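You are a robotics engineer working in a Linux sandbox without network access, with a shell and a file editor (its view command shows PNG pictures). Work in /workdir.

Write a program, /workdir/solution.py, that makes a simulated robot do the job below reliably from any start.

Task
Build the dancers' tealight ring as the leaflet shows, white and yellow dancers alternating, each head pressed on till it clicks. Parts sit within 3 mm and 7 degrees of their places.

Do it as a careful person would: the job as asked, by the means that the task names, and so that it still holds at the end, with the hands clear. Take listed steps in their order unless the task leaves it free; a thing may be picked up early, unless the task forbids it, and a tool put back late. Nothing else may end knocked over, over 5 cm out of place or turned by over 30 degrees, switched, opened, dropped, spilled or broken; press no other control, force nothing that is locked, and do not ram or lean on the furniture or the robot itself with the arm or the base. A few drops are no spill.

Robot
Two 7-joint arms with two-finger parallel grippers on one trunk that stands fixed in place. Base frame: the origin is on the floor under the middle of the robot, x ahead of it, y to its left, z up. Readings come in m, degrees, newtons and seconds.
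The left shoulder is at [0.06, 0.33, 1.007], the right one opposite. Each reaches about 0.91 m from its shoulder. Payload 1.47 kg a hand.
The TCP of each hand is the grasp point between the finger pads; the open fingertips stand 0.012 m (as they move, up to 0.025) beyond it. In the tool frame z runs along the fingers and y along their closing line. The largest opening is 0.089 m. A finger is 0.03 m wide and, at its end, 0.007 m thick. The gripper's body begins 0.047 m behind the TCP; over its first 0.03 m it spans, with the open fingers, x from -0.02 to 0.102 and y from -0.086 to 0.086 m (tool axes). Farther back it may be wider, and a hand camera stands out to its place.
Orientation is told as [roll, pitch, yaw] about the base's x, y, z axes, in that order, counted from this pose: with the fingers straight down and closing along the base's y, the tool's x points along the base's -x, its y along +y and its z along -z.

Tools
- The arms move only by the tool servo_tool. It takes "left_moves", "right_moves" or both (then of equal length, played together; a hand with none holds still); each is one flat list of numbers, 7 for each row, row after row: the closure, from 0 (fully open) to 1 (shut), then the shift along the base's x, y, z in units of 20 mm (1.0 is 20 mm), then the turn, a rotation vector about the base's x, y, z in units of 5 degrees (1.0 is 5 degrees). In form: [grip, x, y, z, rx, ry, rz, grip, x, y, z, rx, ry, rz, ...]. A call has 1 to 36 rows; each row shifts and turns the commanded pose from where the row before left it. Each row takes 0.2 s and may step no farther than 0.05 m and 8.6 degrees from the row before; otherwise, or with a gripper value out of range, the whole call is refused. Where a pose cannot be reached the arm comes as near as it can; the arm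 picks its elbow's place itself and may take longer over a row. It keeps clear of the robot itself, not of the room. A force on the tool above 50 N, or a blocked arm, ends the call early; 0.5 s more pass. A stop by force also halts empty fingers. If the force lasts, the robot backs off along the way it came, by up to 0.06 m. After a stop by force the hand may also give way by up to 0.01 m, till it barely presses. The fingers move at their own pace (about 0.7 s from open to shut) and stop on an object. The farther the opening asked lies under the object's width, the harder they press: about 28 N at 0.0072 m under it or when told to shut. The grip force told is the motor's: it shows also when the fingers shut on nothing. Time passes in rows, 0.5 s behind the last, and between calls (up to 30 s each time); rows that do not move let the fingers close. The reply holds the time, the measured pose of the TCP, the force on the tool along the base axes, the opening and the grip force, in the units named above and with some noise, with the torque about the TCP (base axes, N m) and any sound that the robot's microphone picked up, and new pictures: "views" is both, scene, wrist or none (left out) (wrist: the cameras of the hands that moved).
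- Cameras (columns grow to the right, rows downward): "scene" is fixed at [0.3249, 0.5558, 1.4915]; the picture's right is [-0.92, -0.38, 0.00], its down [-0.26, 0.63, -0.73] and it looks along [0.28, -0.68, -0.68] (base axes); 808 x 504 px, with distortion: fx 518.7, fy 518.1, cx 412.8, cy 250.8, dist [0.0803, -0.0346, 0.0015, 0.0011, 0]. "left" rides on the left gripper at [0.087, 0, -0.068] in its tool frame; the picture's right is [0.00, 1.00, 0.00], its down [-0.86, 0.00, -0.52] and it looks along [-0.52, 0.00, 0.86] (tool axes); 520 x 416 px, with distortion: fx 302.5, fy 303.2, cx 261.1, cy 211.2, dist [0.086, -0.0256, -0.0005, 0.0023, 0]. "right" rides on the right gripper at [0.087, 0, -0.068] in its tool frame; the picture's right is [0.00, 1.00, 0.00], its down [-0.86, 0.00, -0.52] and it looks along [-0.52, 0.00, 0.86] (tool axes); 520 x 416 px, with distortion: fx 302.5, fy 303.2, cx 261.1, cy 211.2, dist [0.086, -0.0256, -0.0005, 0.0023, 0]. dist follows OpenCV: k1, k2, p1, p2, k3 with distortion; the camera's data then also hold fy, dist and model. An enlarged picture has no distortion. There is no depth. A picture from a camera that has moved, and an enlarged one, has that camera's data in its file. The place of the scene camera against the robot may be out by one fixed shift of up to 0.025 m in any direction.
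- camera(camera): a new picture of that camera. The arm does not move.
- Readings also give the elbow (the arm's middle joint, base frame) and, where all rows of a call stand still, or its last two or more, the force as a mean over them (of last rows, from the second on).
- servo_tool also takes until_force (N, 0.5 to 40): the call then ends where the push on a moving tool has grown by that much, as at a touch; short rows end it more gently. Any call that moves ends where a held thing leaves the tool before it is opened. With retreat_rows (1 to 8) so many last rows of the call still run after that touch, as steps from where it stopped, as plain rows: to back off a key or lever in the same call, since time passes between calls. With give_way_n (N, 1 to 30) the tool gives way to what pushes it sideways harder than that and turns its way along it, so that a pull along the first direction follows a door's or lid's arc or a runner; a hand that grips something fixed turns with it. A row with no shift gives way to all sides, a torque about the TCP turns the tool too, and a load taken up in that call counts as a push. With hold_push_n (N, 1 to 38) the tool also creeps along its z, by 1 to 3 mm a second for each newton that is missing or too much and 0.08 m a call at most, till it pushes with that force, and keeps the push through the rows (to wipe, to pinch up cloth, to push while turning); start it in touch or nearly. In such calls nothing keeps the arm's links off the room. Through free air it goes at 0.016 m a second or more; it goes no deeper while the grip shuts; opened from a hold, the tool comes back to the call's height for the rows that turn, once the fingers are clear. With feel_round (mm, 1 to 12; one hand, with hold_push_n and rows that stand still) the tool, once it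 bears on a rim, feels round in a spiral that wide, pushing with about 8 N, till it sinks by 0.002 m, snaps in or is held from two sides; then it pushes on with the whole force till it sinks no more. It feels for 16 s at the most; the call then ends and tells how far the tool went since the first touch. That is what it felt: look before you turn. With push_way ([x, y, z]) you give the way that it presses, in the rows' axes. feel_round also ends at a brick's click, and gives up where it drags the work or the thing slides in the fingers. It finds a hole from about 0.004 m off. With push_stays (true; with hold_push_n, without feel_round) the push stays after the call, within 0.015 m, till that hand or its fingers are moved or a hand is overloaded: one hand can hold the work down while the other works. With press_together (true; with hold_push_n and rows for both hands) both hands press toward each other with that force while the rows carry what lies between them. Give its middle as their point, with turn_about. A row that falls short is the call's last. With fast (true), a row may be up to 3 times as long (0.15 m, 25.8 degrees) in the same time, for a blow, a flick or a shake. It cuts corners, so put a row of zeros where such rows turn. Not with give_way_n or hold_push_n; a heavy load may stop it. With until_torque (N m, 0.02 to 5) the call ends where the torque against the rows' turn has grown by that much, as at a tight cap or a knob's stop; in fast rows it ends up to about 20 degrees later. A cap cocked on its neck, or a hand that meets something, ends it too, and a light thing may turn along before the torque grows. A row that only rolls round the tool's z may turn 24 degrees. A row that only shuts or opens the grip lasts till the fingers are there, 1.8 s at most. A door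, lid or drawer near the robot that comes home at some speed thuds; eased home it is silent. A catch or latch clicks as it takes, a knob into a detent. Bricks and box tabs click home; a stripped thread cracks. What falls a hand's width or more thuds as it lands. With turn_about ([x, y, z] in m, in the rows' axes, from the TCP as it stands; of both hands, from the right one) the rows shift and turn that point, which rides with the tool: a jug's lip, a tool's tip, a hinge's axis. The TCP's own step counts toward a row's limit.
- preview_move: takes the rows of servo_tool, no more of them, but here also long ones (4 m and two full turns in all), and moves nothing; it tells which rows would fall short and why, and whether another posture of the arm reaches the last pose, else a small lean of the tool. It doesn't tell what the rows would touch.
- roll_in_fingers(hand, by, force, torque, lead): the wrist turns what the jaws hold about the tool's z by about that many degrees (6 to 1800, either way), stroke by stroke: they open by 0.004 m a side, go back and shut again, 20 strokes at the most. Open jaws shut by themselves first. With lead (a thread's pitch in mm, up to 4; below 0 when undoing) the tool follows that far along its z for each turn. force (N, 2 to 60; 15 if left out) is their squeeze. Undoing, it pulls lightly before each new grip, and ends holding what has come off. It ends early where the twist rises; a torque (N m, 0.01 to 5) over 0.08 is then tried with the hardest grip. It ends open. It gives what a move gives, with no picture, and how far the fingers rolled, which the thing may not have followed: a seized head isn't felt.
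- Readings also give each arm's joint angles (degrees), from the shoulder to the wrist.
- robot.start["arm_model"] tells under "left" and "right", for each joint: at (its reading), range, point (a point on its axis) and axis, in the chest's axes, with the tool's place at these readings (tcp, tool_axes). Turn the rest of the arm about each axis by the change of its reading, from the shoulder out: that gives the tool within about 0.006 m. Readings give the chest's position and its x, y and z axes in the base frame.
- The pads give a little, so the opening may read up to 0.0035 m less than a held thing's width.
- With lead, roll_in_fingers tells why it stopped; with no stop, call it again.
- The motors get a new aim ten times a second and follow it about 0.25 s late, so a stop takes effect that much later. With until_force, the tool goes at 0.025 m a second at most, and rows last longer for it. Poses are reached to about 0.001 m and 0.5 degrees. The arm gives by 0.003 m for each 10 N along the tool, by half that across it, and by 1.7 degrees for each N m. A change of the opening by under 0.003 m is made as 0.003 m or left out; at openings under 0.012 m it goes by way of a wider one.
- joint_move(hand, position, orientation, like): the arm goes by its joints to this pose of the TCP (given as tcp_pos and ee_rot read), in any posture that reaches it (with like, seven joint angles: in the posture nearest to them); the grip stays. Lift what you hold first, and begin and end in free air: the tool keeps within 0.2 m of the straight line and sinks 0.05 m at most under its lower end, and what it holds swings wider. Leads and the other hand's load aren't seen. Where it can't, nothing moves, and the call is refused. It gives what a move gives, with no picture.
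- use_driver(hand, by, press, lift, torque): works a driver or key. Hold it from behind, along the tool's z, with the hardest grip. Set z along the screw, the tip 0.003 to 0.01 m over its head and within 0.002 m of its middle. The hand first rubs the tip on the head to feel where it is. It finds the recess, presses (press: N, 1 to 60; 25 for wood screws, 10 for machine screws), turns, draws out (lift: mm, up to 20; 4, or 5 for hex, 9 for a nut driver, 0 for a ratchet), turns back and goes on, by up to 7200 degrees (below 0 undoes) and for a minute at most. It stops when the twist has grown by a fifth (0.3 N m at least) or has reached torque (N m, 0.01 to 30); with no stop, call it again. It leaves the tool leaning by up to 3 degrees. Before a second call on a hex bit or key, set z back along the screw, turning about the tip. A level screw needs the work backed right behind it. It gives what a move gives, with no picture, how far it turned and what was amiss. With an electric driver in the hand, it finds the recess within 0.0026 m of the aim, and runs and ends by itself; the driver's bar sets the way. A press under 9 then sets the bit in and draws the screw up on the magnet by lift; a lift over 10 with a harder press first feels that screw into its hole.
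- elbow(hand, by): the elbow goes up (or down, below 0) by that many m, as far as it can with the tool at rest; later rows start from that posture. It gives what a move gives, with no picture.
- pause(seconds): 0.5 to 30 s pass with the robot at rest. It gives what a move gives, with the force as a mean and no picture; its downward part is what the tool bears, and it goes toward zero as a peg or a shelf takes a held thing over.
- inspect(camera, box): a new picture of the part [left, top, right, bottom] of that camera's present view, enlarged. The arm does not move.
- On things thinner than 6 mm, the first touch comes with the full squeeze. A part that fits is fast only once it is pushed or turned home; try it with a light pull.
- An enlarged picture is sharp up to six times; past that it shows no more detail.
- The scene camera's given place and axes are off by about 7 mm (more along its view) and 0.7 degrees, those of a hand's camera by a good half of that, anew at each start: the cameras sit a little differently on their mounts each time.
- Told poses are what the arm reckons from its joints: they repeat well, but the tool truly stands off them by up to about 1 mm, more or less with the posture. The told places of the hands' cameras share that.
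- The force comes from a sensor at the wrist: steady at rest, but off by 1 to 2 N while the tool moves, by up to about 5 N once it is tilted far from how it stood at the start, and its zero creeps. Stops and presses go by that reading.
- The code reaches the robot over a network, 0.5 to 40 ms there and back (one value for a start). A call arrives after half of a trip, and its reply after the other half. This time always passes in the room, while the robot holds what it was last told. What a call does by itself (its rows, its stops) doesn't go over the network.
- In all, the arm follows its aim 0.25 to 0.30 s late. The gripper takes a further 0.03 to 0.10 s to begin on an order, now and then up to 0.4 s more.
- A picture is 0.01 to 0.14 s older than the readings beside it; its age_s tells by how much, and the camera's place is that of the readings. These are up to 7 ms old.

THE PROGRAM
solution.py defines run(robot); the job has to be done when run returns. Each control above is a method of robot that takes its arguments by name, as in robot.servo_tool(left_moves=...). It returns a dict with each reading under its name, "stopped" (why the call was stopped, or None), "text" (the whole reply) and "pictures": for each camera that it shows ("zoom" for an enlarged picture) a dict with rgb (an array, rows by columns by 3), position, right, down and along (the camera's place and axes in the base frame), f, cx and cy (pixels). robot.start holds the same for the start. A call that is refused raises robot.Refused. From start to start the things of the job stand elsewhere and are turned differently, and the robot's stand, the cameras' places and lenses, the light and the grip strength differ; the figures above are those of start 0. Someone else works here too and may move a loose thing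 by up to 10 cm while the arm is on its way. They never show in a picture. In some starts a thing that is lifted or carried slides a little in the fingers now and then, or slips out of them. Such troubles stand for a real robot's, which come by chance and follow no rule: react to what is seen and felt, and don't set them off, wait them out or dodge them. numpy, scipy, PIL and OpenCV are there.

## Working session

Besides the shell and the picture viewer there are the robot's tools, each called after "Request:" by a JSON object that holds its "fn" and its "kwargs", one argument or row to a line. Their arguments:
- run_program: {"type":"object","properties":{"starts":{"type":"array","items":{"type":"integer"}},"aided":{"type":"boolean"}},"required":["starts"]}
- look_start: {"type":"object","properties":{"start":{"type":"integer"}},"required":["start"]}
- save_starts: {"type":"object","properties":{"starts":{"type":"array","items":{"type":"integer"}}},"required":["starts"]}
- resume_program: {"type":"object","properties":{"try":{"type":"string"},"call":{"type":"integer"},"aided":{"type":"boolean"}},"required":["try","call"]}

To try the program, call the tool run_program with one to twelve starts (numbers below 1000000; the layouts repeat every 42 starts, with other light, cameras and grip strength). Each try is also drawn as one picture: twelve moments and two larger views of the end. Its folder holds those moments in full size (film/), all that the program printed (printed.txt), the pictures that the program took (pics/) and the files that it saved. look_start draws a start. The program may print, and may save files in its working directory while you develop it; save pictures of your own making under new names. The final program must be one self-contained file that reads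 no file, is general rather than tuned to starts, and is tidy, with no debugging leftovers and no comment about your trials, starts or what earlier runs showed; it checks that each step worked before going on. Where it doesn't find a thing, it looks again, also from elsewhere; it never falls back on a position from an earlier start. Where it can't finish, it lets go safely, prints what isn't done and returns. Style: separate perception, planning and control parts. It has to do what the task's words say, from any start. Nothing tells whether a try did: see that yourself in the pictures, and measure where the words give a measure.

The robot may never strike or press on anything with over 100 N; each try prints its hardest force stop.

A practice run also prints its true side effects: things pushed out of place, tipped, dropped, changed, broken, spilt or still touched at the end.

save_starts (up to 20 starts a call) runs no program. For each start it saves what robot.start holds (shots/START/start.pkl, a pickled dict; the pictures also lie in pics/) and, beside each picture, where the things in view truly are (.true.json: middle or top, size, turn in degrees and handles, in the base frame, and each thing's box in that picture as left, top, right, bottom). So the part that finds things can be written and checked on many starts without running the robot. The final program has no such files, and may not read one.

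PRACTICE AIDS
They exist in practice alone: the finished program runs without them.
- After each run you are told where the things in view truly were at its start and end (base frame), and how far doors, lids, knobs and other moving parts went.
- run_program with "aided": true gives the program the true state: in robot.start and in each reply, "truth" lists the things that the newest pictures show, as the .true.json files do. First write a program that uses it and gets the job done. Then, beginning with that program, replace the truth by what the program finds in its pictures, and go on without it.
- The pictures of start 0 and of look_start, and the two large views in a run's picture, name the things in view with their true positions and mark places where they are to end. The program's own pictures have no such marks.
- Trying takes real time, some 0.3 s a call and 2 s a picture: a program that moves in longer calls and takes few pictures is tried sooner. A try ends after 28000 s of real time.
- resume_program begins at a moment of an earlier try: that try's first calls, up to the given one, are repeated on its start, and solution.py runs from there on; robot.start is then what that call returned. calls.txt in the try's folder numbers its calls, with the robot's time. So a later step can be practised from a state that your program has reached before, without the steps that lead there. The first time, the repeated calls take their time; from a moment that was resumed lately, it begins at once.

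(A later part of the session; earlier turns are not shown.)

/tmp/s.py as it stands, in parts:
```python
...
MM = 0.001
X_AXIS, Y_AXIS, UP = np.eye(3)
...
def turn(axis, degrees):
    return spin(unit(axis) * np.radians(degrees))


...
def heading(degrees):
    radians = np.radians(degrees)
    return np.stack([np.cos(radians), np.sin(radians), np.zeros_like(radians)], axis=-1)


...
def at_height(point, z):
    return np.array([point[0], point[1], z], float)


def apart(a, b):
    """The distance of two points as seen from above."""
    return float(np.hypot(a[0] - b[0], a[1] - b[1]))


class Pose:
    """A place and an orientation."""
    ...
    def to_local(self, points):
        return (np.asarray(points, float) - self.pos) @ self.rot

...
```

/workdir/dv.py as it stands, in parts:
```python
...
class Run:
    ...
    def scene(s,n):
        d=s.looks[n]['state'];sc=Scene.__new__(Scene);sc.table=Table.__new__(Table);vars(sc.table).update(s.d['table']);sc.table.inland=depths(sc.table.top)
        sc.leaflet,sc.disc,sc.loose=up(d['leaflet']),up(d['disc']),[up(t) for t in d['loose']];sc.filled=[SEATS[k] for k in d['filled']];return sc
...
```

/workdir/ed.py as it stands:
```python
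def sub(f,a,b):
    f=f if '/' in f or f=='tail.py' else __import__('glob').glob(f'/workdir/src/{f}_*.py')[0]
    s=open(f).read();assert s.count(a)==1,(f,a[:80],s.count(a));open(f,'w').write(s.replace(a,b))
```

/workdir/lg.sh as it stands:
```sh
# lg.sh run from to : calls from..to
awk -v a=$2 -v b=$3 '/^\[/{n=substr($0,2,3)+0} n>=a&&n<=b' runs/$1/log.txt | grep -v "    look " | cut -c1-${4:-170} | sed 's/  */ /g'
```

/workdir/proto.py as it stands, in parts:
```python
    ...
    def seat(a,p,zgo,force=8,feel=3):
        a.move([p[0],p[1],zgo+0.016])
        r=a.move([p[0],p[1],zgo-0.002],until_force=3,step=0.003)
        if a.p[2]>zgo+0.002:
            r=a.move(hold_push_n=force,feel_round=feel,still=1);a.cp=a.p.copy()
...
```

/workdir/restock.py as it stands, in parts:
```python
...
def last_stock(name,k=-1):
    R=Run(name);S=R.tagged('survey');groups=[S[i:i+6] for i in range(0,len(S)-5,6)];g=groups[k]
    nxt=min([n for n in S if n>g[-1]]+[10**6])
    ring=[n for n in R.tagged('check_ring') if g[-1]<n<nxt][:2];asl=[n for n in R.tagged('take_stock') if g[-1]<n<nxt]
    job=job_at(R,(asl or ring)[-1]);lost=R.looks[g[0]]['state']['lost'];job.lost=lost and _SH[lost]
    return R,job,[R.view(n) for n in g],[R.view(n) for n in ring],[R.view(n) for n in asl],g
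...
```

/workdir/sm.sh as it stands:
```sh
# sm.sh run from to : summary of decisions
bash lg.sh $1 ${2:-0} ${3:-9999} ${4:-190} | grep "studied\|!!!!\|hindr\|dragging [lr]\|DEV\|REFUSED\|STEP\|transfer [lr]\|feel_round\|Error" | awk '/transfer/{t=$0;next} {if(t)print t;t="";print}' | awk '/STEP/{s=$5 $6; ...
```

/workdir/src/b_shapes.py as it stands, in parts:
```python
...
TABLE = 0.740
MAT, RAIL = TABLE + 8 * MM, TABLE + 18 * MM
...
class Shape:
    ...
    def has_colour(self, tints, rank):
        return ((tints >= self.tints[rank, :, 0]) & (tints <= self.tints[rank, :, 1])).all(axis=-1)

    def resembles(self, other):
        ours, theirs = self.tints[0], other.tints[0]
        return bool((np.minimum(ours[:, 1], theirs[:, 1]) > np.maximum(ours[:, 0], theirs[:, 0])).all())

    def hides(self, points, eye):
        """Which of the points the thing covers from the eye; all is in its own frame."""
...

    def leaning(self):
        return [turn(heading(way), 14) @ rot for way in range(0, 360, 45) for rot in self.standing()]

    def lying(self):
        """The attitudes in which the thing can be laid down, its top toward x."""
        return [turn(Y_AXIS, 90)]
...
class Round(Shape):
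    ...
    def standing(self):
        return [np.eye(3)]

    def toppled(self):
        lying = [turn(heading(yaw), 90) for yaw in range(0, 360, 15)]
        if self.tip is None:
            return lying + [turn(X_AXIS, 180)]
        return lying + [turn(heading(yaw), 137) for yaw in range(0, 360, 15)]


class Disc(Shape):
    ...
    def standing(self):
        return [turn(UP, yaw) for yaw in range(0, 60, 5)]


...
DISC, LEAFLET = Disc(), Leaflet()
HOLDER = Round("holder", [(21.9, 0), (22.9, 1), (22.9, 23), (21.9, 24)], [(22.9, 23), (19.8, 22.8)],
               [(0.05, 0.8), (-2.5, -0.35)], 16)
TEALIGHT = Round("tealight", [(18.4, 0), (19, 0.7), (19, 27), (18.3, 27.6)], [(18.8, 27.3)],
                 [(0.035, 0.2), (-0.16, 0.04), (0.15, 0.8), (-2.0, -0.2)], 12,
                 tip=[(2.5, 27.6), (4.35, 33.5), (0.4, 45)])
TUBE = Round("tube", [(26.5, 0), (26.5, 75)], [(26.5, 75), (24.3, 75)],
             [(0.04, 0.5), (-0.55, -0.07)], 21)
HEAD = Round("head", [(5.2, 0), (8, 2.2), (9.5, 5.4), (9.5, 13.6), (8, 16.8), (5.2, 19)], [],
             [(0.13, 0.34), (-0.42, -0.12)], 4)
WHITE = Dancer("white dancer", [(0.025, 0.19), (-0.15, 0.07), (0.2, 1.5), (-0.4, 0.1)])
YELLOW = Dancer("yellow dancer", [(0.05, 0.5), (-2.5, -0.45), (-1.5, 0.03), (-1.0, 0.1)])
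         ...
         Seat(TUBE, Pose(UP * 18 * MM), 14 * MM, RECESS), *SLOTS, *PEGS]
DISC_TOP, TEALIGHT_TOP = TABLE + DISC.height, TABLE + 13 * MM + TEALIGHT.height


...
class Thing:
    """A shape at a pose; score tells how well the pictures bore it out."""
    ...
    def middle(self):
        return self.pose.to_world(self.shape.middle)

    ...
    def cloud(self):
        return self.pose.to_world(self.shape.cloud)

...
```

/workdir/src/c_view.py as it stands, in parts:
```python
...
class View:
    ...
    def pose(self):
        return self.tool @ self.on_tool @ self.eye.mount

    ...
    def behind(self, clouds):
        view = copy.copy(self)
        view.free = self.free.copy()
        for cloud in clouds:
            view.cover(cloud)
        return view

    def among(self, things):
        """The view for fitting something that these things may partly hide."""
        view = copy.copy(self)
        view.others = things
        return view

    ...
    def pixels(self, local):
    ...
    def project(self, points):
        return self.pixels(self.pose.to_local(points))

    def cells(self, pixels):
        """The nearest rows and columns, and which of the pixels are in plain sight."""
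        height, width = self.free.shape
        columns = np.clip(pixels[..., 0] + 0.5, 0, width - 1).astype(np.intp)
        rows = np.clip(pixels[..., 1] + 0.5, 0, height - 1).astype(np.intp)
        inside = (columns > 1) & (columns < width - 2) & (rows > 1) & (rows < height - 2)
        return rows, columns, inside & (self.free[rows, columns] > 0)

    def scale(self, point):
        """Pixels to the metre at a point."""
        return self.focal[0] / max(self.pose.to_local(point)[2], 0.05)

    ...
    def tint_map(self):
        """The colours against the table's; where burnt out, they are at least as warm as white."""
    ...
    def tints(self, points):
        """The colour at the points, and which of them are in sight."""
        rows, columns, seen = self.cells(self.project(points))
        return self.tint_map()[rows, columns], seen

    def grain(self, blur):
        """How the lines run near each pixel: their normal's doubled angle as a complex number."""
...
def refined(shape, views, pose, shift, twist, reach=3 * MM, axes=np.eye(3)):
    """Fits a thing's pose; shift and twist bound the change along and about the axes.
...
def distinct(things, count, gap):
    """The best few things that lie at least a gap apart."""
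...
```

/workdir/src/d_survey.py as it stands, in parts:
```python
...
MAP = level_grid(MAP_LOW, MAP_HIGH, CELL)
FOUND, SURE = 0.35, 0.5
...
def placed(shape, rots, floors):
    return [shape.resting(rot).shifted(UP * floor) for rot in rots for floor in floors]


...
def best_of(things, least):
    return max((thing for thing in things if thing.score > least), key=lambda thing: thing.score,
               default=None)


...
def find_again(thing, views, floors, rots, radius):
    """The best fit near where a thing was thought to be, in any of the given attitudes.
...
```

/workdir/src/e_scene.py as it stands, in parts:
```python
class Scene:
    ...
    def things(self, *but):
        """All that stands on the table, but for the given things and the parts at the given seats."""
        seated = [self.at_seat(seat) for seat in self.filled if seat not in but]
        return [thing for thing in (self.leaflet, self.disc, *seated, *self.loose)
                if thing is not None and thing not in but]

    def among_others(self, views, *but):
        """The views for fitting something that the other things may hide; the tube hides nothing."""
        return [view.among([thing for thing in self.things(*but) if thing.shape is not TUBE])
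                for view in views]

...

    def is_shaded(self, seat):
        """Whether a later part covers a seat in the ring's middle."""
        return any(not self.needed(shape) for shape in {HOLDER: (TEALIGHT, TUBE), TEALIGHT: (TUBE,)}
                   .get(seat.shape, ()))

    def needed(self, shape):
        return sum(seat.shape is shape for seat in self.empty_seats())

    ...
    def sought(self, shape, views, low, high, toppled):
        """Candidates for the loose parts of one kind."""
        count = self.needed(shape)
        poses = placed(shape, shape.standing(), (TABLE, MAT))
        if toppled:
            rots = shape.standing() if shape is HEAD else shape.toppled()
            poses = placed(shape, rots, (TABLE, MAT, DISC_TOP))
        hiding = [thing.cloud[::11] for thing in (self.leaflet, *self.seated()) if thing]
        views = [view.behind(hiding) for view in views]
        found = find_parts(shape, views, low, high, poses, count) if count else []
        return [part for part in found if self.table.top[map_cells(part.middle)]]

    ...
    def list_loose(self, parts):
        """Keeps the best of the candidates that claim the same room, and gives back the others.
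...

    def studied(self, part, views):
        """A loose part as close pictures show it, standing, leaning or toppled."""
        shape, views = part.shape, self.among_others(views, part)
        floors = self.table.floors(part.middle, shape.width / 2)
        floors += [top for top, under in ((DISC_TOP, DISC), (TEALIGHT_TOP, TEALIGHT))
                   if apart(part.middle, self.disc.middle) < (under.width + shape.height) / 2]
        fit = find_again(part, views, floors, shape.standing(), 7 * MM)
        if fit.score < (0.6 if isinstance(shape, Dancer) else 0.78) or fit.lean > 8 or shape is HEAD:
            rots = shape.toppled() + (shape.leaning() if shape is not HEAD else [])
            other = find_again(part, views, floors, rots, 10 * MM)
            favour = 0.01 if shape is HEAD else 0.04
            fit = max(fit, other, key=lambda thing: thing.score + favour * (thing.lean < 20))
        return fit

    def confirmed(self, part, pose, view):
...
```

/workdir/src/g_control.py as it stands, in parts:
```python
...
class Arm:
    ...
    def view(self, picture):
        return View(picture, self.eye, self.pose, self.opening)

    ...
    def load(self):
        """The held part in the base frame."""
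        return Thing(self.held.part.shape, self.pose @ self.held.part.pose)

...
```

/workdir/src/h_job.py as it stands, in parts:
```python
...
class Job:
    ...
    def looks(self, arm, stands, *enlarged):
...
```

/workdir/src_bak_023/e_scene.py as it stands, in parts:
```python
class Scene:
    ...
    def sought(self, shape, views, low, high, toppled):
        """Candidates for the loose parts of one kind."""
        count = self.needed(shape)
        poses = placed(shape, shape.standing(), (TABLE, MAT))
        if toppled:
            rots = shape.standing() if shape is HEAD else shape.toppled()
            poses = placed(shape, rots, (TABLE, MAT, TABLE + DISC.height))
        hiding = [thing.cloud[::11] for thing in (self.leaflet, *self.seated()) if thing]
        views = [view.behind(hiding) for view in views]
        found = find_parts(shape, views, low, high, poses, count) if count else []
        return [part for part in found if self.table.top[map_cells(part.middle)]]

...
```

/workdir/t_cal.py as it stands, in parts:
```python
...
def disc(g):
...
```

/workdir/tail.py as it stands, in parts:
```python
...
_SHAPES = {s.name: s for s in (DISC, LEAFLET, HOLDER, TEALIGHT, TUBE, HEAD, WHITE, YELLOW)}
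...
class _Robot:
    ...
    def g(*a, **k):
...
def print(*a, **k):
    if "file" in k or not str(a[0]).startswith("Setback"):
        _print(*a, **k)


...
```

```bash
cd /workdir && cat > src/d_tumble.py <<'E'


def carried(points, rots):
    """The points as each of many rotations turns them."""
    return points @ rots.swapaxes(1, 2)


class Clues:
    """What one picture tells of a fallen dancer, for rating many poses at once.

    A pixel of the dancer's colour votes for it and any other against it, unless a known
    thing, or what lies beyond the table, may be the cause.
    """

    def __init__(self, view, shape, known, table):
        def clear_of(things):
            return view.behind([thing.cloud[::5] for thing in things]).free.astype(np.float32)

        self.view, self.shape, self.camera = view, shape, view.pose
        self.telling = clear_of([thing for thing in known if thing.shape.resembles(shape)])
        on_table = 1 - view.behind([MAP[table.inland > 8 * MM][::97] + UP * TABLE]).free
        self.votes = np.where(shape.has_colour(view.tint_map(), 0), self.telling * on_table, -clear_of(known))

    def shows(self, points):
        return self.view.cells(self.view.project(points))[2]

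    def presence(self, points):
        """How much of the colour there is round the points."""
        rows, columns, seen = self.view.cells(self.view.project(points))
        blur = 12 * MM * self.view.scale(points[seen].mean(axis=0)) if seen.any() else 1
        return cv2.GaussianBlur(np.maximum(self.votes, 0), (0, 0), blur)[rows, columns] * seen

    def colour(self, middles, rots, blur):
        """The mean vote on the dancer's bars."""
        points = carried(self.shape.bars - self.shape.middle, rots) + middles[:, None]
        rows, columns, seen = self.view.cells(self.view.project(points))
        return (cv2.GaussianBlur(self.votes, (0, 0), blur)[rows, columns] * seen).mean(axis=1)

    def lines(self, middles, rots, blur):
        """How well the lines on the dancer's near face run along lines in the picture."""
        local, rots = self.camera.to_local(middles), self.camera.rot.T @ rots
        local -= rots @ self.shape.side * np.sign(np.sum(rots[..., 1] * local, axis=1))[:, None]
        points, ways = self.shape.face
        points, ways = carried(points - self.shape.middle, rots) + local[:, None], carried(ways, rots)
        along = ways[..., :2] * points[..., 2:] - points[..., :2] * ways[..., 2:]
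        wanted = (along[..., 1] + 1j * along[..., 0]) ** 2
        wanted /= np.abs(wanted) + 1e-12
        rows, columns, seen = self.view.cells(self.view.pixels(points))
        found = (self.view.grain(blur) * self.telling)[rows, columns] * seen
        return (found * (wanted - wanted.mean(axis=1, keepdims=True))).real.mean(axis=1)


def suspects(clues, table, count):
    """The places above the table where the pictures show most of a colour that nothing known has."""
    points = (MAP[::5, ::5][table.top[::5, ::5]][:, None] + UP * (TABLE + np.arange(10, 80, 20)[:, None] * MM))
    points = points.reshape(-1, 3)
    amount = sum(np.sqrt(clue.presence(points)) for clue in clues) / (sum(clue.shows(points) for clue in clues) + 0.5)
    best = np.argsort(-amount)[:4000]
    return [spot.pose.pos for spot in distinct([Thing(HEAD, Pose(points[k]), amount[k]) for k in best], count, 0.04)]


P = dict(n=12000, lw=2.0, rounds=9, s0=7, s1=0.7, budget=6000, keep0=1500, keep1=12)


def tumbled(clues, place):
    """The dancers, in any attitude, that fit best near a place.

    Chance poses are bettered by chance steps that grow smaller; each round drops the worse.
    """
    clues = [clue for clue in clues if clue.shows(place)]
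    shape, dice = clues[0].shape, np.random.default_rng(0)

    def rated(middles, rots, slack):
        lowest = middles[:, 2] + (rots[:, 2] @ (shape.bars - shape.middle).T).min(axis=1)
        middles[:, 2] += np.maximum(0, TABLE + 2 * MM - lowest)
        total = 0
        for clue in clues:
            blur = slack * clue.view.scale(place)
            total += clue.colour(middles, rots, blur)
            total += P['lw'] * clue.lines(middles, rots, blur) if slack < 2.6 * MM else 0
        return total / len(clues)

    middles = at_height(place, TABLE + 0.035) + dice.uniform(-1, 1, (P['n'], 3)) * (0.03, 0.03, 0.05)
    rots = Rotation.from_quat(dice.normal(size=(len(middles), 4))).as_matrix()
    scores = rated(middles, rots, 4 * MM)
    for keep, step in zip(np.geomspace(P['keep0'], P['keep1'], P['rounds']).astype(int), np.geomspace(P['s0'], P['s1'], P['rounds']) * MM):
        best, brood = np.argsort(-scores)[:keep], P['budget'] // keep
        steps = dice.normal(size=(keep, brood, 6)) * step * np.linspace(0, 1, brood)[:, None] ** 0.5
        middles = (middles[best, None] + steps[..., :3]).reshape(-1, 3)
        rots = Rotation.from_rotvec(steps[..., 3:].reshape(-1, 3) / 0.025).as_matrix() @ rots[best].repeat(brood, axis=0)
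        scores = rated(middles, rots, max(0.5 * step, 0.7 * MM))
        fittest = scores.reshape(keep, brood).argmax(axis=1) + brood * np.arange(keep)
        middles, rots, scores = middles[fittest], rots[fittest], scores[fittest]
    return [Thing(shape, Pose(middle - rot @ shape.middle, rot), score) for middle, rot, score in zip(middles, rots, scores)]
E
cat > t_close.py <<'E'
from cases import *
A,B=pickle.load(open('cases.pkl','rb'))
P.update(eval('dict('+(sys.argv[1] if len(sys.argv)>1 else '')+')'))
hard=[b for b in B if abs(b[3]['centre'][2]-.783)>.001 and b[3]['centre'][2]>.746 and not (abs(b[3]['centre'][2]-.791)<.002 and b[3]['tilt']<15)]
for name,a,b,f in hard:
    R=Run(name);V=[R.view(a),R.view(b)];sc=R.scene(a);c=np.array(f['centre'])
    lost=_SH[R.looks[a]['state']['lost']] if 0 else dv._SHAPES[R.looks[a]['state']['lost']]
    part=min((p for p in sc.loose),key=lambda p:np.linalg.norm(p.middle-c),default=None)
    shape=lost if isinstance(lost,Dancer) else part.shape
    known=[t for t in sc.things(part,sc.disc) if t not in sc.loose or t.score>SURE and np.linalg.norm(t.middle-c)>.015]
    t0=time.process_time();clues=[Clues(v,shape,known,sc.table) for v in V]
    F=tumbled(clues,c+np.array([.012,-.01,0]));t1=time.process_time()
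    W=[v.among([k for k in known if k.shape is not TUBE]) for v in V]
    G=[refined(shape,W,t.pose,3*MM,6) for t in F];k=int(np.argmax([g.score for g in G]));g=G[k];j=int(np.argmax([t.score for t in F]))
    print(name[-7:],a,shape.name[:6],f"z{c[2]:.3f} tilt{f['tilt']} | top {F[j].score:.2f} err {np.linalg.norm(F[j].middle-c)*1e3:.0f} | ref {g.score:.2f} err {np.linalg.norm(g.middle-c)*1e3:.1f} lean {g.lean:.0f} ny {g.pose.rot[2,1]:.2f} good {sum(np.linalg.norm(x.middle-c)<.003 for x in G)}/{len(G)} {t1-t0:.1f}s")
E
python t_close.py
```

```text
start53 268 white  z0.762 tilt90 | top 2.65 err 1 | ref 0.81 err 0.6 lean 90 ny 1.00 good 12/12 2.2s
start53 335 white  z0.755 tilt108 | top 2.62 err 1 | ref 0.83 err 0.6 lean 108 ny 0.95 good 12/12 2.3s
start84 304 white  z0.754 tilt85 | top 2.28 err 1 | ref 0.79 err 1.0 lean 85 ny -0.90 good 11/12 2.4s
start86 215 white  z0.750 tilt83 | top 2.70 err 0 | ref 0.82 err 0.6 lean 83 ny 0.99 good 12/12 2.2s
start86 445 yellow z0.759 tilt90 | top 2.48 err 1 | ref 0.82 err 1.1 lean 90 ny 0.97 good 12/12 2.0s
start87 370 white  z0.755 tilt101 | top 2.37 err 1 | ref 0.80 err 1.4 lean 100 ny 0.94 good 12/12 2.0s
start87 486 yellow z0.756 tilt108 | top 2.62 err 1 | ref 0.84 err 0.8 lean 108 ny 0.94 good 12/12 2.2s
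start88 236 white  z0.753 tilt85 | top 2.33 err 1 | ref 0.81 err 1.2 lean 85 ny -0.90 good 12/12 2.1s
start91 211 white  z0.752 tilt90 | top 2.64 err 1 | ref 0.79 err 0.7 lean 90 ny -1.00 good 12/12 2.0s
start91 388 yellow z0.762 tilt90 | top 2.59 err 1 | ref 0.82 err 1.1 lean 90 ny 1.00 good 12/12 2.0s
start94 372 white  z0.749 tilt99 | top 2.49 err 1 | ref 0.78 err 0.4 lean 99 ny -0.99 good 12/12 2.3s
start88 236 white  z0.753 tilt85 | top 2.32 err 1 | ref 0.81 err 1.4 lean 85 ny -0.90 good 12/12 2.3s
start88 247 white  z0.752 tilt86 | top 2.44 err 1 | ref 0.81 err 1.0 lean 86 ny -0.93 good 12/12 2.3s
tart102 277 white  z0.762 tilt92 | top 2.53 err 0 | ref 0.81 err 0.4 lean 92 ny 1.00 good 12/12 2.2s
tart102 443 yellow z0.776 tilt67 | top 1.99 err 1 | ref 0.78 err 0.4 lean 66 ny 0.00 good 12/12 2.4s
tart103 279 white  z0.772 tilt58 | top 1.68 err 3 | ref 0.74 err 0.6 lean 58 ny -0.00 good 12/12 2.3s
tart126 289 white  z0.754 tilt107 | top 2.52 err 2 | ref 0.79 err 1.4 lean 107 ny -0.96 good 12/12 2.0s
tart126 487 yellow z0.756 tilt99 | top 2.69 err 0 | ref 0.83 err 0.4 lean 98 ny 0.94 good 12/12 2.0s
tart127 386 yellow z0.748 tilt98 | top 2.65 err 1 | ref 0.81 err 1.0 lean 98 ny -0.99 good 12/12 2.1s
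tart128 319 white  z0.748 tilt88 | top 2.58 err 1 | ref 0.82 err 1.3 lean 88 ny -0.98 good 12/12 2.0s
tart128 581 yellow z0.800 tilt20 | top 1.33 err 3 | ref 0.78 err 1.0 lean 20 ny -0.35 good 4/12 2.1s
tart132 280 white  z0.749 tilt99 | top 2.71 err 1 | ref 0.84 err 0.4 lean 99 ny 0.99 good 12/12 2.1s
tart133 512 white  z0.774 tilt90 | top 1.37 err 2 | ref 0.69 err 1.1 lean 89 ny -0.00 good 6/12 2.0s
```

```bash
cd /workdir && cat > t_far.py <<'E'
from cases import *
A,B=pickle.load(open('cases.pkl','rb'))
P.update(eval('dict('+(sys.argv[1] if len(sys.argv)>1 else '')+')'))
sel=sys.argv[2:] 
for name,k,lost,F in A:
    if sel and not any(name.endswith(s) for s in sel): continue
    R,job,V,ring,asl,g=last_stock(name,k);sc=job.scene;shape=dv._SHAPES[lost];t0=time.process_time()
    sc.loose=[];parts=[]
    for s in (HOLDER,TEALIGHT,TUBE): parts+=sc.sought(s,V,sc.table.low,sc.table.high,False)
    for s in (WHITE,YELLOW): parts+=sc.sought(s,asl,sc.table.rack-.2,sc.table.rack+.2,False)
    sc.list_loose(parts);known=[t for t in sc.things(sc.disc) if t not in sc.loose or t.score>SURE]
    t1=time.process_time();W=V+ring+asl;clues=[Clues(v,shape,known,sc.table) for v in W];S=suspects(clues,sc.table,6);out=[]
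    t2=time.process_time()
    for p in S:
        T=sorted(tumbled(clues,p),key=lambda t:-t.score);U=[v.among([k for k in known if k.shape is not TUBE]) for v in W if v.cells(v.project(p))[2]]
        gfit=max((refined(shape,U,t.pose,3*MM,6) for t in T[:4]),key=lambda t:t.score)
        e=min(np.linalg.norm(gfit.middle-f['centre']) for f in F);d=min(apart(p,f['centre']) for f in F)
        out.append(f"{'*' if e<.012 else ''}{T[0].score:.1f}/{gfit.score:.2f}"+(f"(e{e*1e3:.0f} d{d*1e3:.0f} v{len(U)})" if e<.04 else ''))
    print(name[-7:],k,lost[0],' '.join(out),f'{t1-t0:.0f}+{t2-t1:.0f}+{time.process_time()-t2:.0f}s',flush=True)
E
(python t_far.py "" 53 100 84 85 86 87 88 89 91 > o1.txt 2>&1 &  python t_far.py "" 93 94 102 103 126 127 128 129 130 131 132 133 > o2.txt 2>&1; wait); cat o1.txt o2.txt
```

```text
start53 1 w *2.1/0.63(e1 d30 v5) *2.1/0.63(e1 d19 v5) *2.1/0.63(e1 d33 v5) 0.6/0.00 *1.7/0.63(e1 d45 v6) 0.8/0.00 2+1+22s
start53 4 w *2.3/0.62(e3 d24 v6) *2.5/0.64(e2 d19 v5) *2.3/0.62(e3 d34 v6) 0.6/0.00 0.9/-0.00 *2.3/0.62(e3 d42 v6) 2+1+21s
tart100 4 w *1.2/0.32(e6 d11 v8) *1.3/0.33(e6 d34 v8) 0.2/0.12 0.6/0.07 -0.0/0.02 1.0/0.08(e16 d75 v6) 2+1+26s
tart100 5 w *1.4/0.37(e4 d12 v5) 1.2/0.32 1.3/0.35 *1.3/0.38(e4 d33 v6) *1.4/0.42(e4 d54 v4) 0.3/0.02 2+1+25s
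start84 2 w *1.9/0.50(e1 d18 v9) *1.6/0.50(e1 d23 v11) *1.8/0.52(e1 d52 v8) *1.8/0.50(e1 d36 v9) -0.0/0.00 0.1/0.06 2+1+31s
start84 10 w *2.1/0.51(e1 d28 v9) *2.1/0.51(e1 d16 v9) *1.8/0.53(e1 d65 v8) *2.1/0.51(e1 d31 v9) 0.4/0.04 -0.0/0.02 3+1+31s
start85 2 w 0.1/0.00 0.5/0.09 0.6/0.04 0.3/0.04 -0.1/0.00 -0.2/0.00 2+1+17s
start86 2 w *2.3/0.58(e1 d22 v5) *2.3/0.58(e1 d25 v5) *2.3/0.58(e1 d29 v5) 0.3/0.18 -0.1/-0.00 1.1/0.22(e22 d64 v5) 3+1+18s
start86 3 y *2.0/0.57(e1 d24 v6) *1.9/0.50(e0 d8 v4) *2.0/0.57(e1 d21 v6) *1.9/0.51(e1 d49 v4) *2.1/0.63(e1 d34 v4) 0.7/0.07 1+1+18s
start86 4 y *2.3/0.58(e1 d22 v6) *2.3/0.58(e1 d21 v6) *2.4/0.58(e1 d35 v5) 0.7/0.06 0.7/0.08 *2.0/0.64(e1 d59 v4) 1+1+20s
start87 3 w *2.1/0.63(e1 d10 v6) *1.9/0.64(e1 d33 v7) *2.2/0.64(e1 d38 v4) *2.2/0.64(e1 d53 v2) *1.8/0.64(e1 d52 v6) *2.2/0.63(e1 d40 v5) 3+1+20s
start87 4 y *1.9/0.59(e1 d27 v8) *1.8/0.60(e1 d14 v10) 0.8/0.09 0.8/0.16(e13 d67 v8) *1.6/0.59(e1 d37 v11) 0.1/0.01 1+1+29s
start87 5 y *1.6/0.61(e1 d35 v5) *2.4/0.59(e1 d9 v3) 0.8/0.12 *1.6/0.60(e1 d48 v4) *2.4/0.59(e1 d35 v3) *2.3/0.60(e1 d52 v3) 1+1+18s
start88 2 w *2.0/0.59(e1 d12 v10) *2.1/0.59(e1 d30 v8) 0.9/0.04(e16 d73 v8) *1.9/0.60(e1 d50 v11) *2.0/0.59(e1 d37 v9) 0.5/0.03 3+1+30s
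start89 2 w 1.4/0.38 *1.0/0.46(e1 d24 v7) 1.4/0.39 1.5/0.42 *0.9/0.45(e1 d19 v8) 1.4/0.39 2+1+25s
start91 2 w *2.2/0.70(e1 d33 v4) *2.3/0.70(e1 d8 v4) -0.3/0.01 -0.2/0.02 *2.4/0.69(e1 d49 v3) 0.1/0.01 2+1+19s
start91 3 y *2.2/0.63(e1 d28 v7) *2.3/0.63(e1 d18 v6) *2.3/0.65(e1 d30 v6) 0.6/0.05 *2.1/0.68(e1 d58 v4) 0.7/0.00 1+1+19s
start88 1 w *2.2/0.60(e1 d9 v8) *2.2/0.60(e1 d35 v8) 1.0/0.07(e19 d70 v8) *2.0/0.61(e1 d38 v9) *1.6/0.60(e1 d49 v11) 0.4/0.07 3+1+32s
start93 2 w *2.1/0.52(e2 d18 v8) 1.7/0.48 *2.1/0.51(e2 d24 v7) 1.6/0.45 *1.7/0.49(e4 d61 v6) 1.2/0.40 3+1+26s
start93 3 y *1.2/0.48(e3 d18 v5) *1.2/0.47(e3 d24 v5) 0.7/0.05 *1.2/0.47(e3 d59 v5) 0.8/0.13(e12 d68 v5) -0.1/0.00 1+1+21s
start94 2 w *1.9/0.50(e2 d9 v8) *1.9/0.50(e3 d32 v8) *2.0/0.50(e2 d39 v7) 0.4/-0.00 *1.9/0.49(e4 d37 v8) 0.7/0.08 3+1+27s
start94 3 y *1.2/0.41(e2 d16 v9) *1.2/0.40(e2 d26 v9) 0.8/0.12 *1.1/0.38(e2 d57 v9) *1.0/0.34(e4 d66 v8) 0.6/0.12 1+1+29s
tart102 2 w *1.9/0.60(e1 d12 v6) *2.4/0.60(e2 d34 v4) *2.4/0.60(e2 d39 v4) *2.4/0.60(e2 d30 v4) *1.4/0.60(e1 d50 v7) 0.0/0.01 2+1+24s
tart102 3 y *1.6/0.53(e1 d8 v4) *1.6/0.53(e1 d34 v4) *1.6/0.53(e1 d38 v4) 0.6/0.05 1.2/0.00 *1.2/0.52(e1 d46 v6) 1+1+19s
tart103 3 w *1.4/0.51(e0 d6 v9) *1.5/0.53(e1 d35 v8) *1.4/0.51(e0 d48 v9) 0.4/0.02 0.2/0.17 0.2/0.17 2+1+25s
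tart126 2 w *2.2/0.63(e1 d21 v9) *2.3/0.63(e1 d21 v7) *2.3/0.61(e1 d32 v8) *2.1/0.65(e1 d60 v6) 0.3/0.14 *2.1/0.63(e1 d50 v9) 2+1+24s
tart126 3 y *2.2/0.57(e0 d8 v7) *2.2/0.57(e0 d33 v7) *2.2/0.59(e0 d47 v6) 0.8/0.16 *2.0/0.59(e0 d38 v7) *2.0/0.57(e0 d49 v7) 2+1+24s
tart127 4 y *2.4/0.65(e1 d27 v6) *2.3/0.66(e0 d16 v7) 0.5/0.00 0.8/0.08(e36 d69 v5) *2.4/0.65(e1 d40 v6) *2.4/0.65(e1 d43 v6) 1+1+24s
tart128 2 w *1.7/0.50(e1 d23 v6) *2.0/0.52(e1 d17 v4) *1.7/0.51(e1 d47 v4) *2.1/0.53(e2 d44 v3) -0.1/0.00 0.7/0.09(e19 d63 v5) 3+1+19s
tart128 3 w *2.3/0.57(e2 d23 v7) *2.1/0.56(e1 d19 v8) 1.0/0.11 *2.1/0.56(e1 d41 v7) 0.7/0.00 0.9/0.16(e16 d60 v6) 3+1+23s
tart128 4 y *1.1/0.43(e2 d9 v7) 0.7/0.13 0.7/0.13 -0.0/0.00 *1.0/0.42(e2 d37 v8) 0.6/0.12 1+1+21s
tart128 5 y *1.0/0.41(e1 d7 v7) 0.7/0.19 0.7/0.09 0.5/0.05 -0.2/0.00 -0.2/0.02 2+1+24s
tart129 2 w *1.5/0.50(e2 d11 v6) *1.5/0.50(e1 d31 v6) *1.5/0.50(e2 d34 v6) *1.3/0.48(e2 d52 v7) *1.4/0.48(e2 d60 v6) 0.6/0.04 3+1+25s
tart130 2 w *0.9/0.46(e1 d13 v9) *0.9/0.43(e1 d32 v7) 0.7/0.08 0.1/0.11 *0.7/0.45(e1 d52 v8) 0.2/0.00 2+1+24s
tart131 4 w *1.0/0.40(e1 d21 v5) 0.4/0.00 *1.0/0.40(e1 d16 v5) 0.1/0.03 0.2/0.00 0.5/0.00 2+1+18s
tart132 2 w *2.3/0.62(e2 d19 v7) *2.4/0.62(e2 d21 v7) *2.3/0.60(e1 d49 v4) -0.1/0.00 0.0/0.10 0.6/0.00 3+1+24s
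tart132 3 y *1.5/0.45(e1 d9 v6) 0.6/0.04 *1.5/0.45(e1 d39 v6) 0.9/0.00 *1.3/0.45(e1 d47 v7) 0.7/0.00 1+1+20s
tart133 2 w *1.4/0.52(e2 d9 v4) *1.4/0.52(e2 d32 v4) -0.2/0.01 -0.2/0.02 0.0/0.04 0.2/0.02 2+1+21s
```

```bash
cd /workdir && cat > src/d_tumble.py <<'E'


def carried(points, rots):
    """The points as each of many rotations turns them."""
    return points @ rots.swapaxes(1, 2)


class Clues:
    """What one picture tells of a fallen dancer, for rating many poses at once.

    A pixel of the dancer's colour votes for it and any other against it, unless a known
    thing, or what lies beyond the table, may be the cause.
    """

    def __init__(self, view, shape, known, table):
        def clear_of(clouds):
            return view.behind(clouds).free.astype(np.float32)

        alike = [thing for thing in known if shape.has_colour(thing.shape.tints[0].mean(axis=1), 0)]
        self.view, self.shape = view, shape
        self.telling = clear_of([thing.cloud[::5] for thing in alike])
        on_table = 1 - clear_of([MAP[table.inland > 8 * MM][::97] + UP * TABLE])
        self.votes = np.where(shape.has_colour(view.tint_map(), 0), self.telling * on_table,
                              -clear_of([thing.cloud[::5] for thing in known]))

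    def presence(self, points):
        """How much of the colour there is round the points."""
        rows, columns, seen = self.view.cells(self.view.project(points))
        blur = 12 * MM * self.view.scale(points[seen].mean(axis=0)) if seen.any() else 1
        return np.sqrt(cv2.GaussianBlur(np.maximum(self.votes, 0), (0, 0), blur))[rows, columns] * seen

    def colour(self, middles, rots, blur):
        """The mean vote on the dancer's bars."""
        points = carried(self.shape.bars - self.shape.middle, rots) + middles[:, None]
        rows, columns, seen = self.view.cells(self.view.project(points))
        return (cv2.GaussianBlur(self.votes, (0, 0), blur)[rows, columns] * seen).mean(axis=1)

    def lines(self, middles, rots, blur):
        """How well the lines on the dancer's near face run along lines in the picture."""
        local, rots = self.view.pose.to_local(middles), self.view.pose.rot.T @ rots
        local -= rots @ self.shape.side * np.sign(np.sum(rots[..., 1] * local, axis=1))[:, None]
        points, ways = self.shape.face
        points, ways = carried(points - self.shape.middle, rots) + local[:, None], carried(ways, rots)
        along = ways[..., :2] * points[..., 2:] - points[..., :2] * ways[..., 2:]
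        wanted = (along[..., 1] + 1j * along[..., 0]) ** 2
        wanted /= np.abs(wanted) + 1e-12
        rows, columns, seen = self.view.cells(self.view.pixels(points))
        found = (self.view.grain(blur) * self.telling)[rows, columns] * seen
        return (found * (wanted - wanted.mean(axis=1, keepdims=True))).real.mean(axis=1)


def likeliest_place(clues, table, tried):
    """Where above the table the pictures show most of a colour that no known thing accounts for."""
    points = MAP[::5, ::5][table.top[::5, ::5]]
    for place in tried:
        points = points[np.linalg.norm((points - place)[:, :2], axis=1) > 0.04]
    points = np.vstack([points + UP * (TABLE + z * MM) for z in range(10, 100, 20)])
    amount = sum(clue.presence(points) for clue in clues)
    return points[np.argmax(amount / (0.5 + sum(clue.view.shows(points) for clue in clues)))]


def tumbled(clues, place):
    """The dancer, in any attitude, that fits best near a place.

    Chance poses are bettered by chance steps that grow smaller; each round drops the worse.
    """
    shape, dice = clues[0].shape, np.random.default_rng(0)
    clues = [clue for clue in clues if clue.view.shows(place)]

    def rated(slack):
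        scores = np.zeros(len(middles))
        for clue in clues:
            blur = slack * clue.view.scale(place)
            scores += clue.colour(middles, rots, blur)
            scores += 2 * clue.lines(middles, rots, blur) if slack < 2.6 * MM else 0
        sunk = TABLE - middles[:, 2] - (rots[:, 2] @ (shape.bars - shape.middle).T).min(axis=1)
        return scores - 100 * np.maximum(sunk, 0)

    middles = at_height(place, TABLE + 0.05) + dice.uniform(-1, 1, (20000, 3)) * (0.03, 0.03, 0.05)
    rots = Rotation.from_quat(dice.normal(size=(len(middles), 4))).as_matrix()
    scores = rated(4 * MM)
    for keep, step in zip(np.geomspace(1500, 12, 9).astype(int), np.geomspace(7 * MM, 0.7 * MM, 9)):
        brood = 6000 // keep
        parents = np.argsort(-scores)[:keep].repeat(brood)
        sizes = step * np.tile(np.linspace(0, 1, brood) ** 0.5, keep)[:, None]
        shifts, twists = dice.normal(size=(2, len(parents), 3)) * sizes
        middles = middles[parents] + shifts
        rots = Rotation.from_rotvec(twists / (shape.width / 2)).as_matrix() @ rots[parents]
        scores = rated(max(step / 2, 0.7 * MM))
        fittest = scores.reshape(keep, brood).argmax(axis=1) + brood * np.arange(keep)
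        middles, rots, scores = middles[fittest], rots[fittest], scores[fittest]
    views = [clue.view for clue in clues]
    return best_of([refined(shape, views, Pose(middles[k] - rots[k] @ shape.middle, rots[k]), 3 * MM, 6)
                    for k in np.argsort(-scores)[:6] if views], 0)
E
python - <<'E'
from ed import sub
sub('b','''    def resembles(self, other):
        ours, theirs = self.tints[0], other.tints[0]
        return bool((np.minimum(ours[:, 1], theirs[:, 1]) > np.maximum(ours[:, 0], theirs[:, 0])).all())

''','')
sub('b','''
    def toppled(self):
        tips = [turn(Y_AXIS, lean) @ turn(UP, 90) for lean in (108, 72, 50)] + self.lying()
        return [turn(UP, yaw) @ tip for yaw in range(0, 360, 10) for tip in tips]
''','')
sub('b','''    def leaning(self):
        return [turn(heading(way), 14) @ rot for way in range(0, 360, 45) for rot in self.standing()]

''','')
sub('b','''    def toppled(self):
        lying =''','''    def leaning(self):
        return [turn(heading(way), 14) for way in range(0, 360, 45)]

    def toppled(self):
        lying =''')
sub('c','''    def scale(self, point):''','''    def shows(self, points):
        return self.cells(self.project(points))[2]

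    def scale(self, point):''')
sub('e','''    def is_shaded(self, seat):
        """Whether a later part covers a seat in the ring's middle."""
        return any(not self.needed(shape) for shape in {HOLDER: (TEALIGHT, TUBE), TEALIGHT: (TUBE,)}
                   .get(seat.shape, ()))

''','')
sub('e','''    def studied(self, part, views):
        """A loose part as close pictures show it, standing, leaning or toppled."""
        shape, views = part.shape, self.among_others(views, part)
        floors = self.table.floors(part.middle, shape.width / 2)
        floors += [top for top, under in ((DISC_TOP, DISC), (TEALIGHT_TOP, TEALIGHT))
                   if apart(part.middle, self.disc.middle) < (under.width + shape.height) / 2]
        fit = find_again(part, views, floors, shape.standing(), 7 * MM)
        if fit.score < (0.6 if isinstance(shape, Dancer) else 0.78) or fit.lean > 8 or shape is HEAD:
            rots = shape.toppled() + (shape.leaning() if shape is not HEAD else [])
            other = find_again(part, views, floors, rots, 10 * MM)
            favour = 0.01 if shape is HEAD else 0.04
            fit = max(fit, other, key=lambda thing: thing.score + favour * (thing.lean < 20))
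        return fit
''','''    def clues(self, shape, views, known):
        return [Clues(view.among([thing for thing in known if thing.shape is not TUBE]), shape, known, self.table)
                for view in views]

    def sure_things(self, *but):
        return [thing for thing in self.things(self.disc, *but) if thing not in self.loose or thing.score > SURE]

    def sought_fallen(self, shape, views, count):
        """Candidates, in any attitude, that make up the count of the dancers of one colour."""
        known, found, tried = self.sure_things(), [], []
        count -= sum(part.shape is shape and part in known for part in self.loose)
        while len(found) < count and len(tried) < count + 3:
            clues = self.clues(shape, views, known + found)
            tried.append(likeliest_place(clues, self.table, tried))
            fit = tumbled(clues, tried[-1])
            found += [fit] if fit and fit.score > 0.7 * FOUND else []
        return found

    def studied(self, part, views):
        """A loose part as close pictures show it, standing, leaning or toppled."""
        shape, views = part.shape, self.among_others(views, part)
        floors = self.table.floors(part.middle, shape.width / 2)
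        floors += [TABLE + top for top, under in RING_TOPS
                   if apart(part.middle, self.disc.middle) < (under.width + shape.height) / 2]
        fit = find_again(part, views, floors, shape.standing(), 7 * MM)
        if isinstance(shape, Dancer):
            other = fit.score < 0.6 and tumbled(self.clues(shape, views, self.sure_things(part)), part.middle)
        else:
            other = (fit.score < 0.78 or fit.lean > 8 or shape is HEAD) and find_again(
                part, views, floors, shape.toppled() + shape.leaning() * (shape is not HEAD), 10 * MM)
        favour = 0.01 if shape is HEAD else 0.04
        return max(fit, other or fit, key=lambda thing: thing.score + favour * (thing.lean < 20))
''')
sub('b','''DISC_TOP, TEALIGHT_TOP = TABLE + DISC.height, TABLE + 13 * MM + TEALIGHT.height
''','''RING_TOPS = [(18 * MM, DISC), (13 * MM, HOLDER), (32 * MM, HOLDER), (40.6 * MM, TEALIGHT)]
''')
sub('e','''            poses = placed(shape, rots, (TABLE, MAT, DISC_TOP))
''','''            poses = placed(shape, rots, (TABLE, MAT, TABLE + DISC.height))
''')
E
grep -n "DISC_TOP\|TEALIGHT_TOP\|is_shaded" src/*.py; bash sm.sh 025_start101 | tail -22; bash sm.sh 025_start134 | tail -8;  bash sm.sh 025_start133 | tail -12; tail -12 runs/025_start133/log.txt | cut -c1-200
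```

```text
src/e_scene.py:87:        poses = placed(shape, rots, (TABLE, DISC_TOP))
src/e_scene.py:88:        poses += placed(shape, shape.standing() + shape.leaning() * (shape is not HEAD), [TEALIGHT_TOP])
src/h_job.py:128:            if seat not in empty and not scene.is_shaded(seat) and not scene.holds(seat, views):
[515 1075.2] studied holder [0.4546 0.1809 0.7646] lean 89.5 yaw 21.7 sc 0.47 | err [-120.4 186.9 4.6] tilt 0 yaw -3.0 
[519 1081.8] studied holder [ 0.6214 -0.2785 0.752 ] lean 171.4 yaw 1.9 sc 0.37 | err [ 46.4 -272.5 -8. ] tilt 0 yaw -3.0 
[519 1081.8] !!!! TROUBLE no loose holder is in sight @ fill/choose
[548 1148.1] studied holder [0.4549 0.1793 0.7649] lean 88.1 yaw 54.4 sc 0.49 | err [-120.1 185.3 4.9] tilt 0 yaw -3.0 
[553 1158.7] studied holder [0.4553 0.1806 0.7632] lean 87.8 yaw -0.7 sc 0.43 | err [-119.7 186.6 3.2] tilt 0 yaw -3.0 
[557 1164.3] studied holder [ 0.6217 -0.279 0.7505] lean 174.1 yaw 2.7 sc 0.34 | err [ 46.7 -273. -9.5] tilt 0 yaw -3.0 
[557 1164.3] !!!! TROUBLE no loose holder is in sight @ fill/choose
[588 1250.7] studied holder [0.455 0.1813 0.7648] lean 89.6 yaw -62.1 sc 0.42 | err [-120. 187.3 4.8] tilt 0 yaw -3.0 
[592 1257.6] studied holder [ 0.6225 -0.2801 0.747 ] lean 166.4 yaw 2.7 sc 0.51 | err [ 47.5 -274.1 -13. ] tilt 0 yaw -3.0 
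[596 1266.5] studied holder [0.455 0.1808 0.7637] lean 88.0 yaw -23.7 sc 0.45 | err [-120. 186.8 3.7] tilt 0 yaw -3.0 
[600 1274.1] studied holder [ 0.622 -0.2799 0.7465] lean 156.1 yaw -0.3 sc 0.49 | err [ 47. -273.9 -13.5] tilt 0 yaw -3.0 
[600 1274.1] !!!! TROUBLE no loose holder is in sight @ fill/choose
[630 1341.0] studied holder [0.4538 0.1792 0.7651] lean 89.2 yaw 7.7 sc 0.44 | err [-121.2 185.2 5.1] tilt 0 yaw -3.0 
[634 1353.6] studied holder [0.4544 0.1797 0.7641] lean 86.7 yaw 45.0 sc 0.46 | err [-120.6 185.7 4.1] tilt 0 yaw -3.0 
[639 1365.5] studied holder [ 0.6206 -0.2826 0.7483] lean 177.3 yaw -2.3 sc 0.42 | err [ 45.6 -276.6 -11.7] tilt 0 yaw -3.0 
[644 1378.0] studied holder [0.5566 0.2259 0.7644] lean 89.2 yaw 70.6 sc 0.28 | err [-18.4 231.9 4.4] tilt 0 yaw -3.0 
[644 1378.0] !!!! TROUBLE no loose holder is in sight @ fill/choose
[674 1447.3] studied holder [0.4512 0.1821 0.7707] lean 88.8 yaw 70.1 sc 0.42 | err [-123.8 188.1 10.7] tilt 0 yaw -3.0 
[679 1458.8] studied holder [ 0.6204 -0.2784 0.7531] lean 175.1 yaw -0.8 sc 0.37 | err [ 45.4 -272.4 -6.9] tilt 0 yaw -3.0 
[684 1472.4] studied holder [0.4547 0.1798 0.7643] lean 86.9 yaw 38.5 sc 0.42 | err [-120.3 185.8 4.3] tilt 0 yaw -3.0 
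[688 1478.2] studied holder [0.5579 0.2266 0.7624] lean 89.5 yaw -74.5 sc 0.30 | err [-17.1 232.6 2.4] tilt 0 yaw -3.0 
[688 1478.2] !!!! TROUBLE no loose holder is in sight @ fill/choose
[615 1207.6] studied tube [0.4803 0.4338 0.7731] lean 88.0 yaw 2.7 sc 0.34 | err [-264.7 567.8 7.1] tilt 90 yaw -99.0 
[619 1218.0] studied tube [0.5016 0.4372 0.7726] lean 88.9 yaw 57.1 sc 0.27 | err [-243.4 571.2 6.6] tilt 90 yaw -99.0 
[624 1230.8] studied tube [ 0.7458 -0.1339 0.7662] lean 90.2 yaw 83.7 sc 0.89 | err [0.8 0.1 0.2] tilt 90 yaw -99.0 
[624 1230.8] hindrances [('head', array([ 0.66, -0.21, 0.75]), False)] 
[628 1237.4] studied head [ 0.6544 -0.2121 0.7484] lean 90.0 yaw -129.8 sc 0.34 | err [16.4 96.9 -0.6] tilt 0 yaw -129.0 
[632 1246.9] studied tube [ 0.7461 -0.1341 0.7661] lean 90.1 yaw 83.2 sc 0.90 | err [ 1.1 -0.1 0.1] tilt 90 yaw -99.0 
[632 1246.9] hindrances [] 
[632 1246.9] !!!! TROUBLE no hand can take the tube @ fill/unblock
[514 1010.6] studied white dancer [0.4762 0.4119 0.792 ] lean 15.0 yaw 79.9 sc 0.12 | err [ 5.2 22.9 18. ] tilt 90 yaw -95.0 
[514 1010.6] !!!! TROUBLE no loose white dancer is in sight @ fill/choose
[543 1087.6] studied white dancer [0.471 0.3881 0.7742] lean 89.9 yaw -127.0 sc 0.70 | err [-0. -0.9 0.2] tilt 90 yaw -95.0 
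[543 1087.6] hindrances [('yellow dancer', array([0.48, 0.33, 0.79]), False), ('head', array([0.49, 0.43, 0.75]), False), ('yellow dancer', array([0.54, 0.43, 0.79]), False)] 
[547 1096.9] studied yellow dancer [0.4818 0.33 0.7918] lean 0.1 yaw 95.8 sc 0.68 | err [-0.2 -1. 0.8] tilt 0 yaw -84.0 
[547 1096.9] transfer left grip [ 0. 0. 82.] pitch 0 open 0.028 [[0.482 0.33 0.83 ] tilt 0 cam 96 c8] [[0.474 0.56 0.822] tilt 0 cam -0 c5] 
[570 1124.7] studied white dancer [0.4711 0.388 0.774 ] lean 89.8 yaw -119.0 sc 0.73 | err [ 0.1 -1. 0. ] tilt 90 yaw -95.0 
[570 1124.7] transfer left grip [-14. 0. 74.] pitch -60 open 0.028 [[0.468 0.358 0.788] tilt 30 cam 85 c77] [[0.564 0.078 0.822] tilt 60 cam -157 c93] 
[583 1150.3] !!!! TROUBLE the disc is not where it was @ fill/_insert2/insert/aim/follow_disc
[587 1155.6] !!!! TROUBLE the disc is not where it was @ carry_on/_insert2/insert/aim/follow_disc
[589 1158.3] !!!! TROUBLE there is no free way for the arm @ carry_on/unload/set_down/travel/fly/route
[592 1161.6] !!!! TROUBLE the disc is not where it was @ carry_on/_insert2/insert/aim/follow_disc
[589 1158.3] ==== STEP filled 5 real 3271
[589 1158.3] !!!! TROUBLE there is no free way for the arm @ carry_on/unload/set_down/travel/fly/route
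[589 1158.3] ==== STEP filled 5 real 3272
[590 1158.3]     look look_again
[590 1158.3] find_disc disc [0.553  0.1399 0.749 ] lean 0.0 yaw 53.1 sc 0.50 | err [ 0.  -0.1  0. ] tilt 0 yaw -97.0 ; leaflet [0.7555 0.1258 0.8699] lean 0.0 yaw 13.3 sc 0.83 (0.1s)
[590 1158.3] ==== STEP filled 5 real 3274
[591 1161.6]     . joint l   -> [0.5641 0.0779 0.9352] F [ 0.  -1.9  2.3] w 0.008  
[592 1161.6]     look insert
[592 1161.6] in_hand white dancer [0.5772 0.0833 0.9038] lean 0.1 yaw 22.9 sc 0.60 | err [-0.8 -0.7 -0.2] tilt 1 yaw 23.0 change [0.3 0.1 0.1] (0.1s)
[592 1161.6] follow_disc TROUBLE the disc is not where it was
[592 1161.6] !!!! TROUBLE the disc is not where it was @ carry_on/_insert2/insert/aim/follow_disc
[592 1161.6] END real 3280
```

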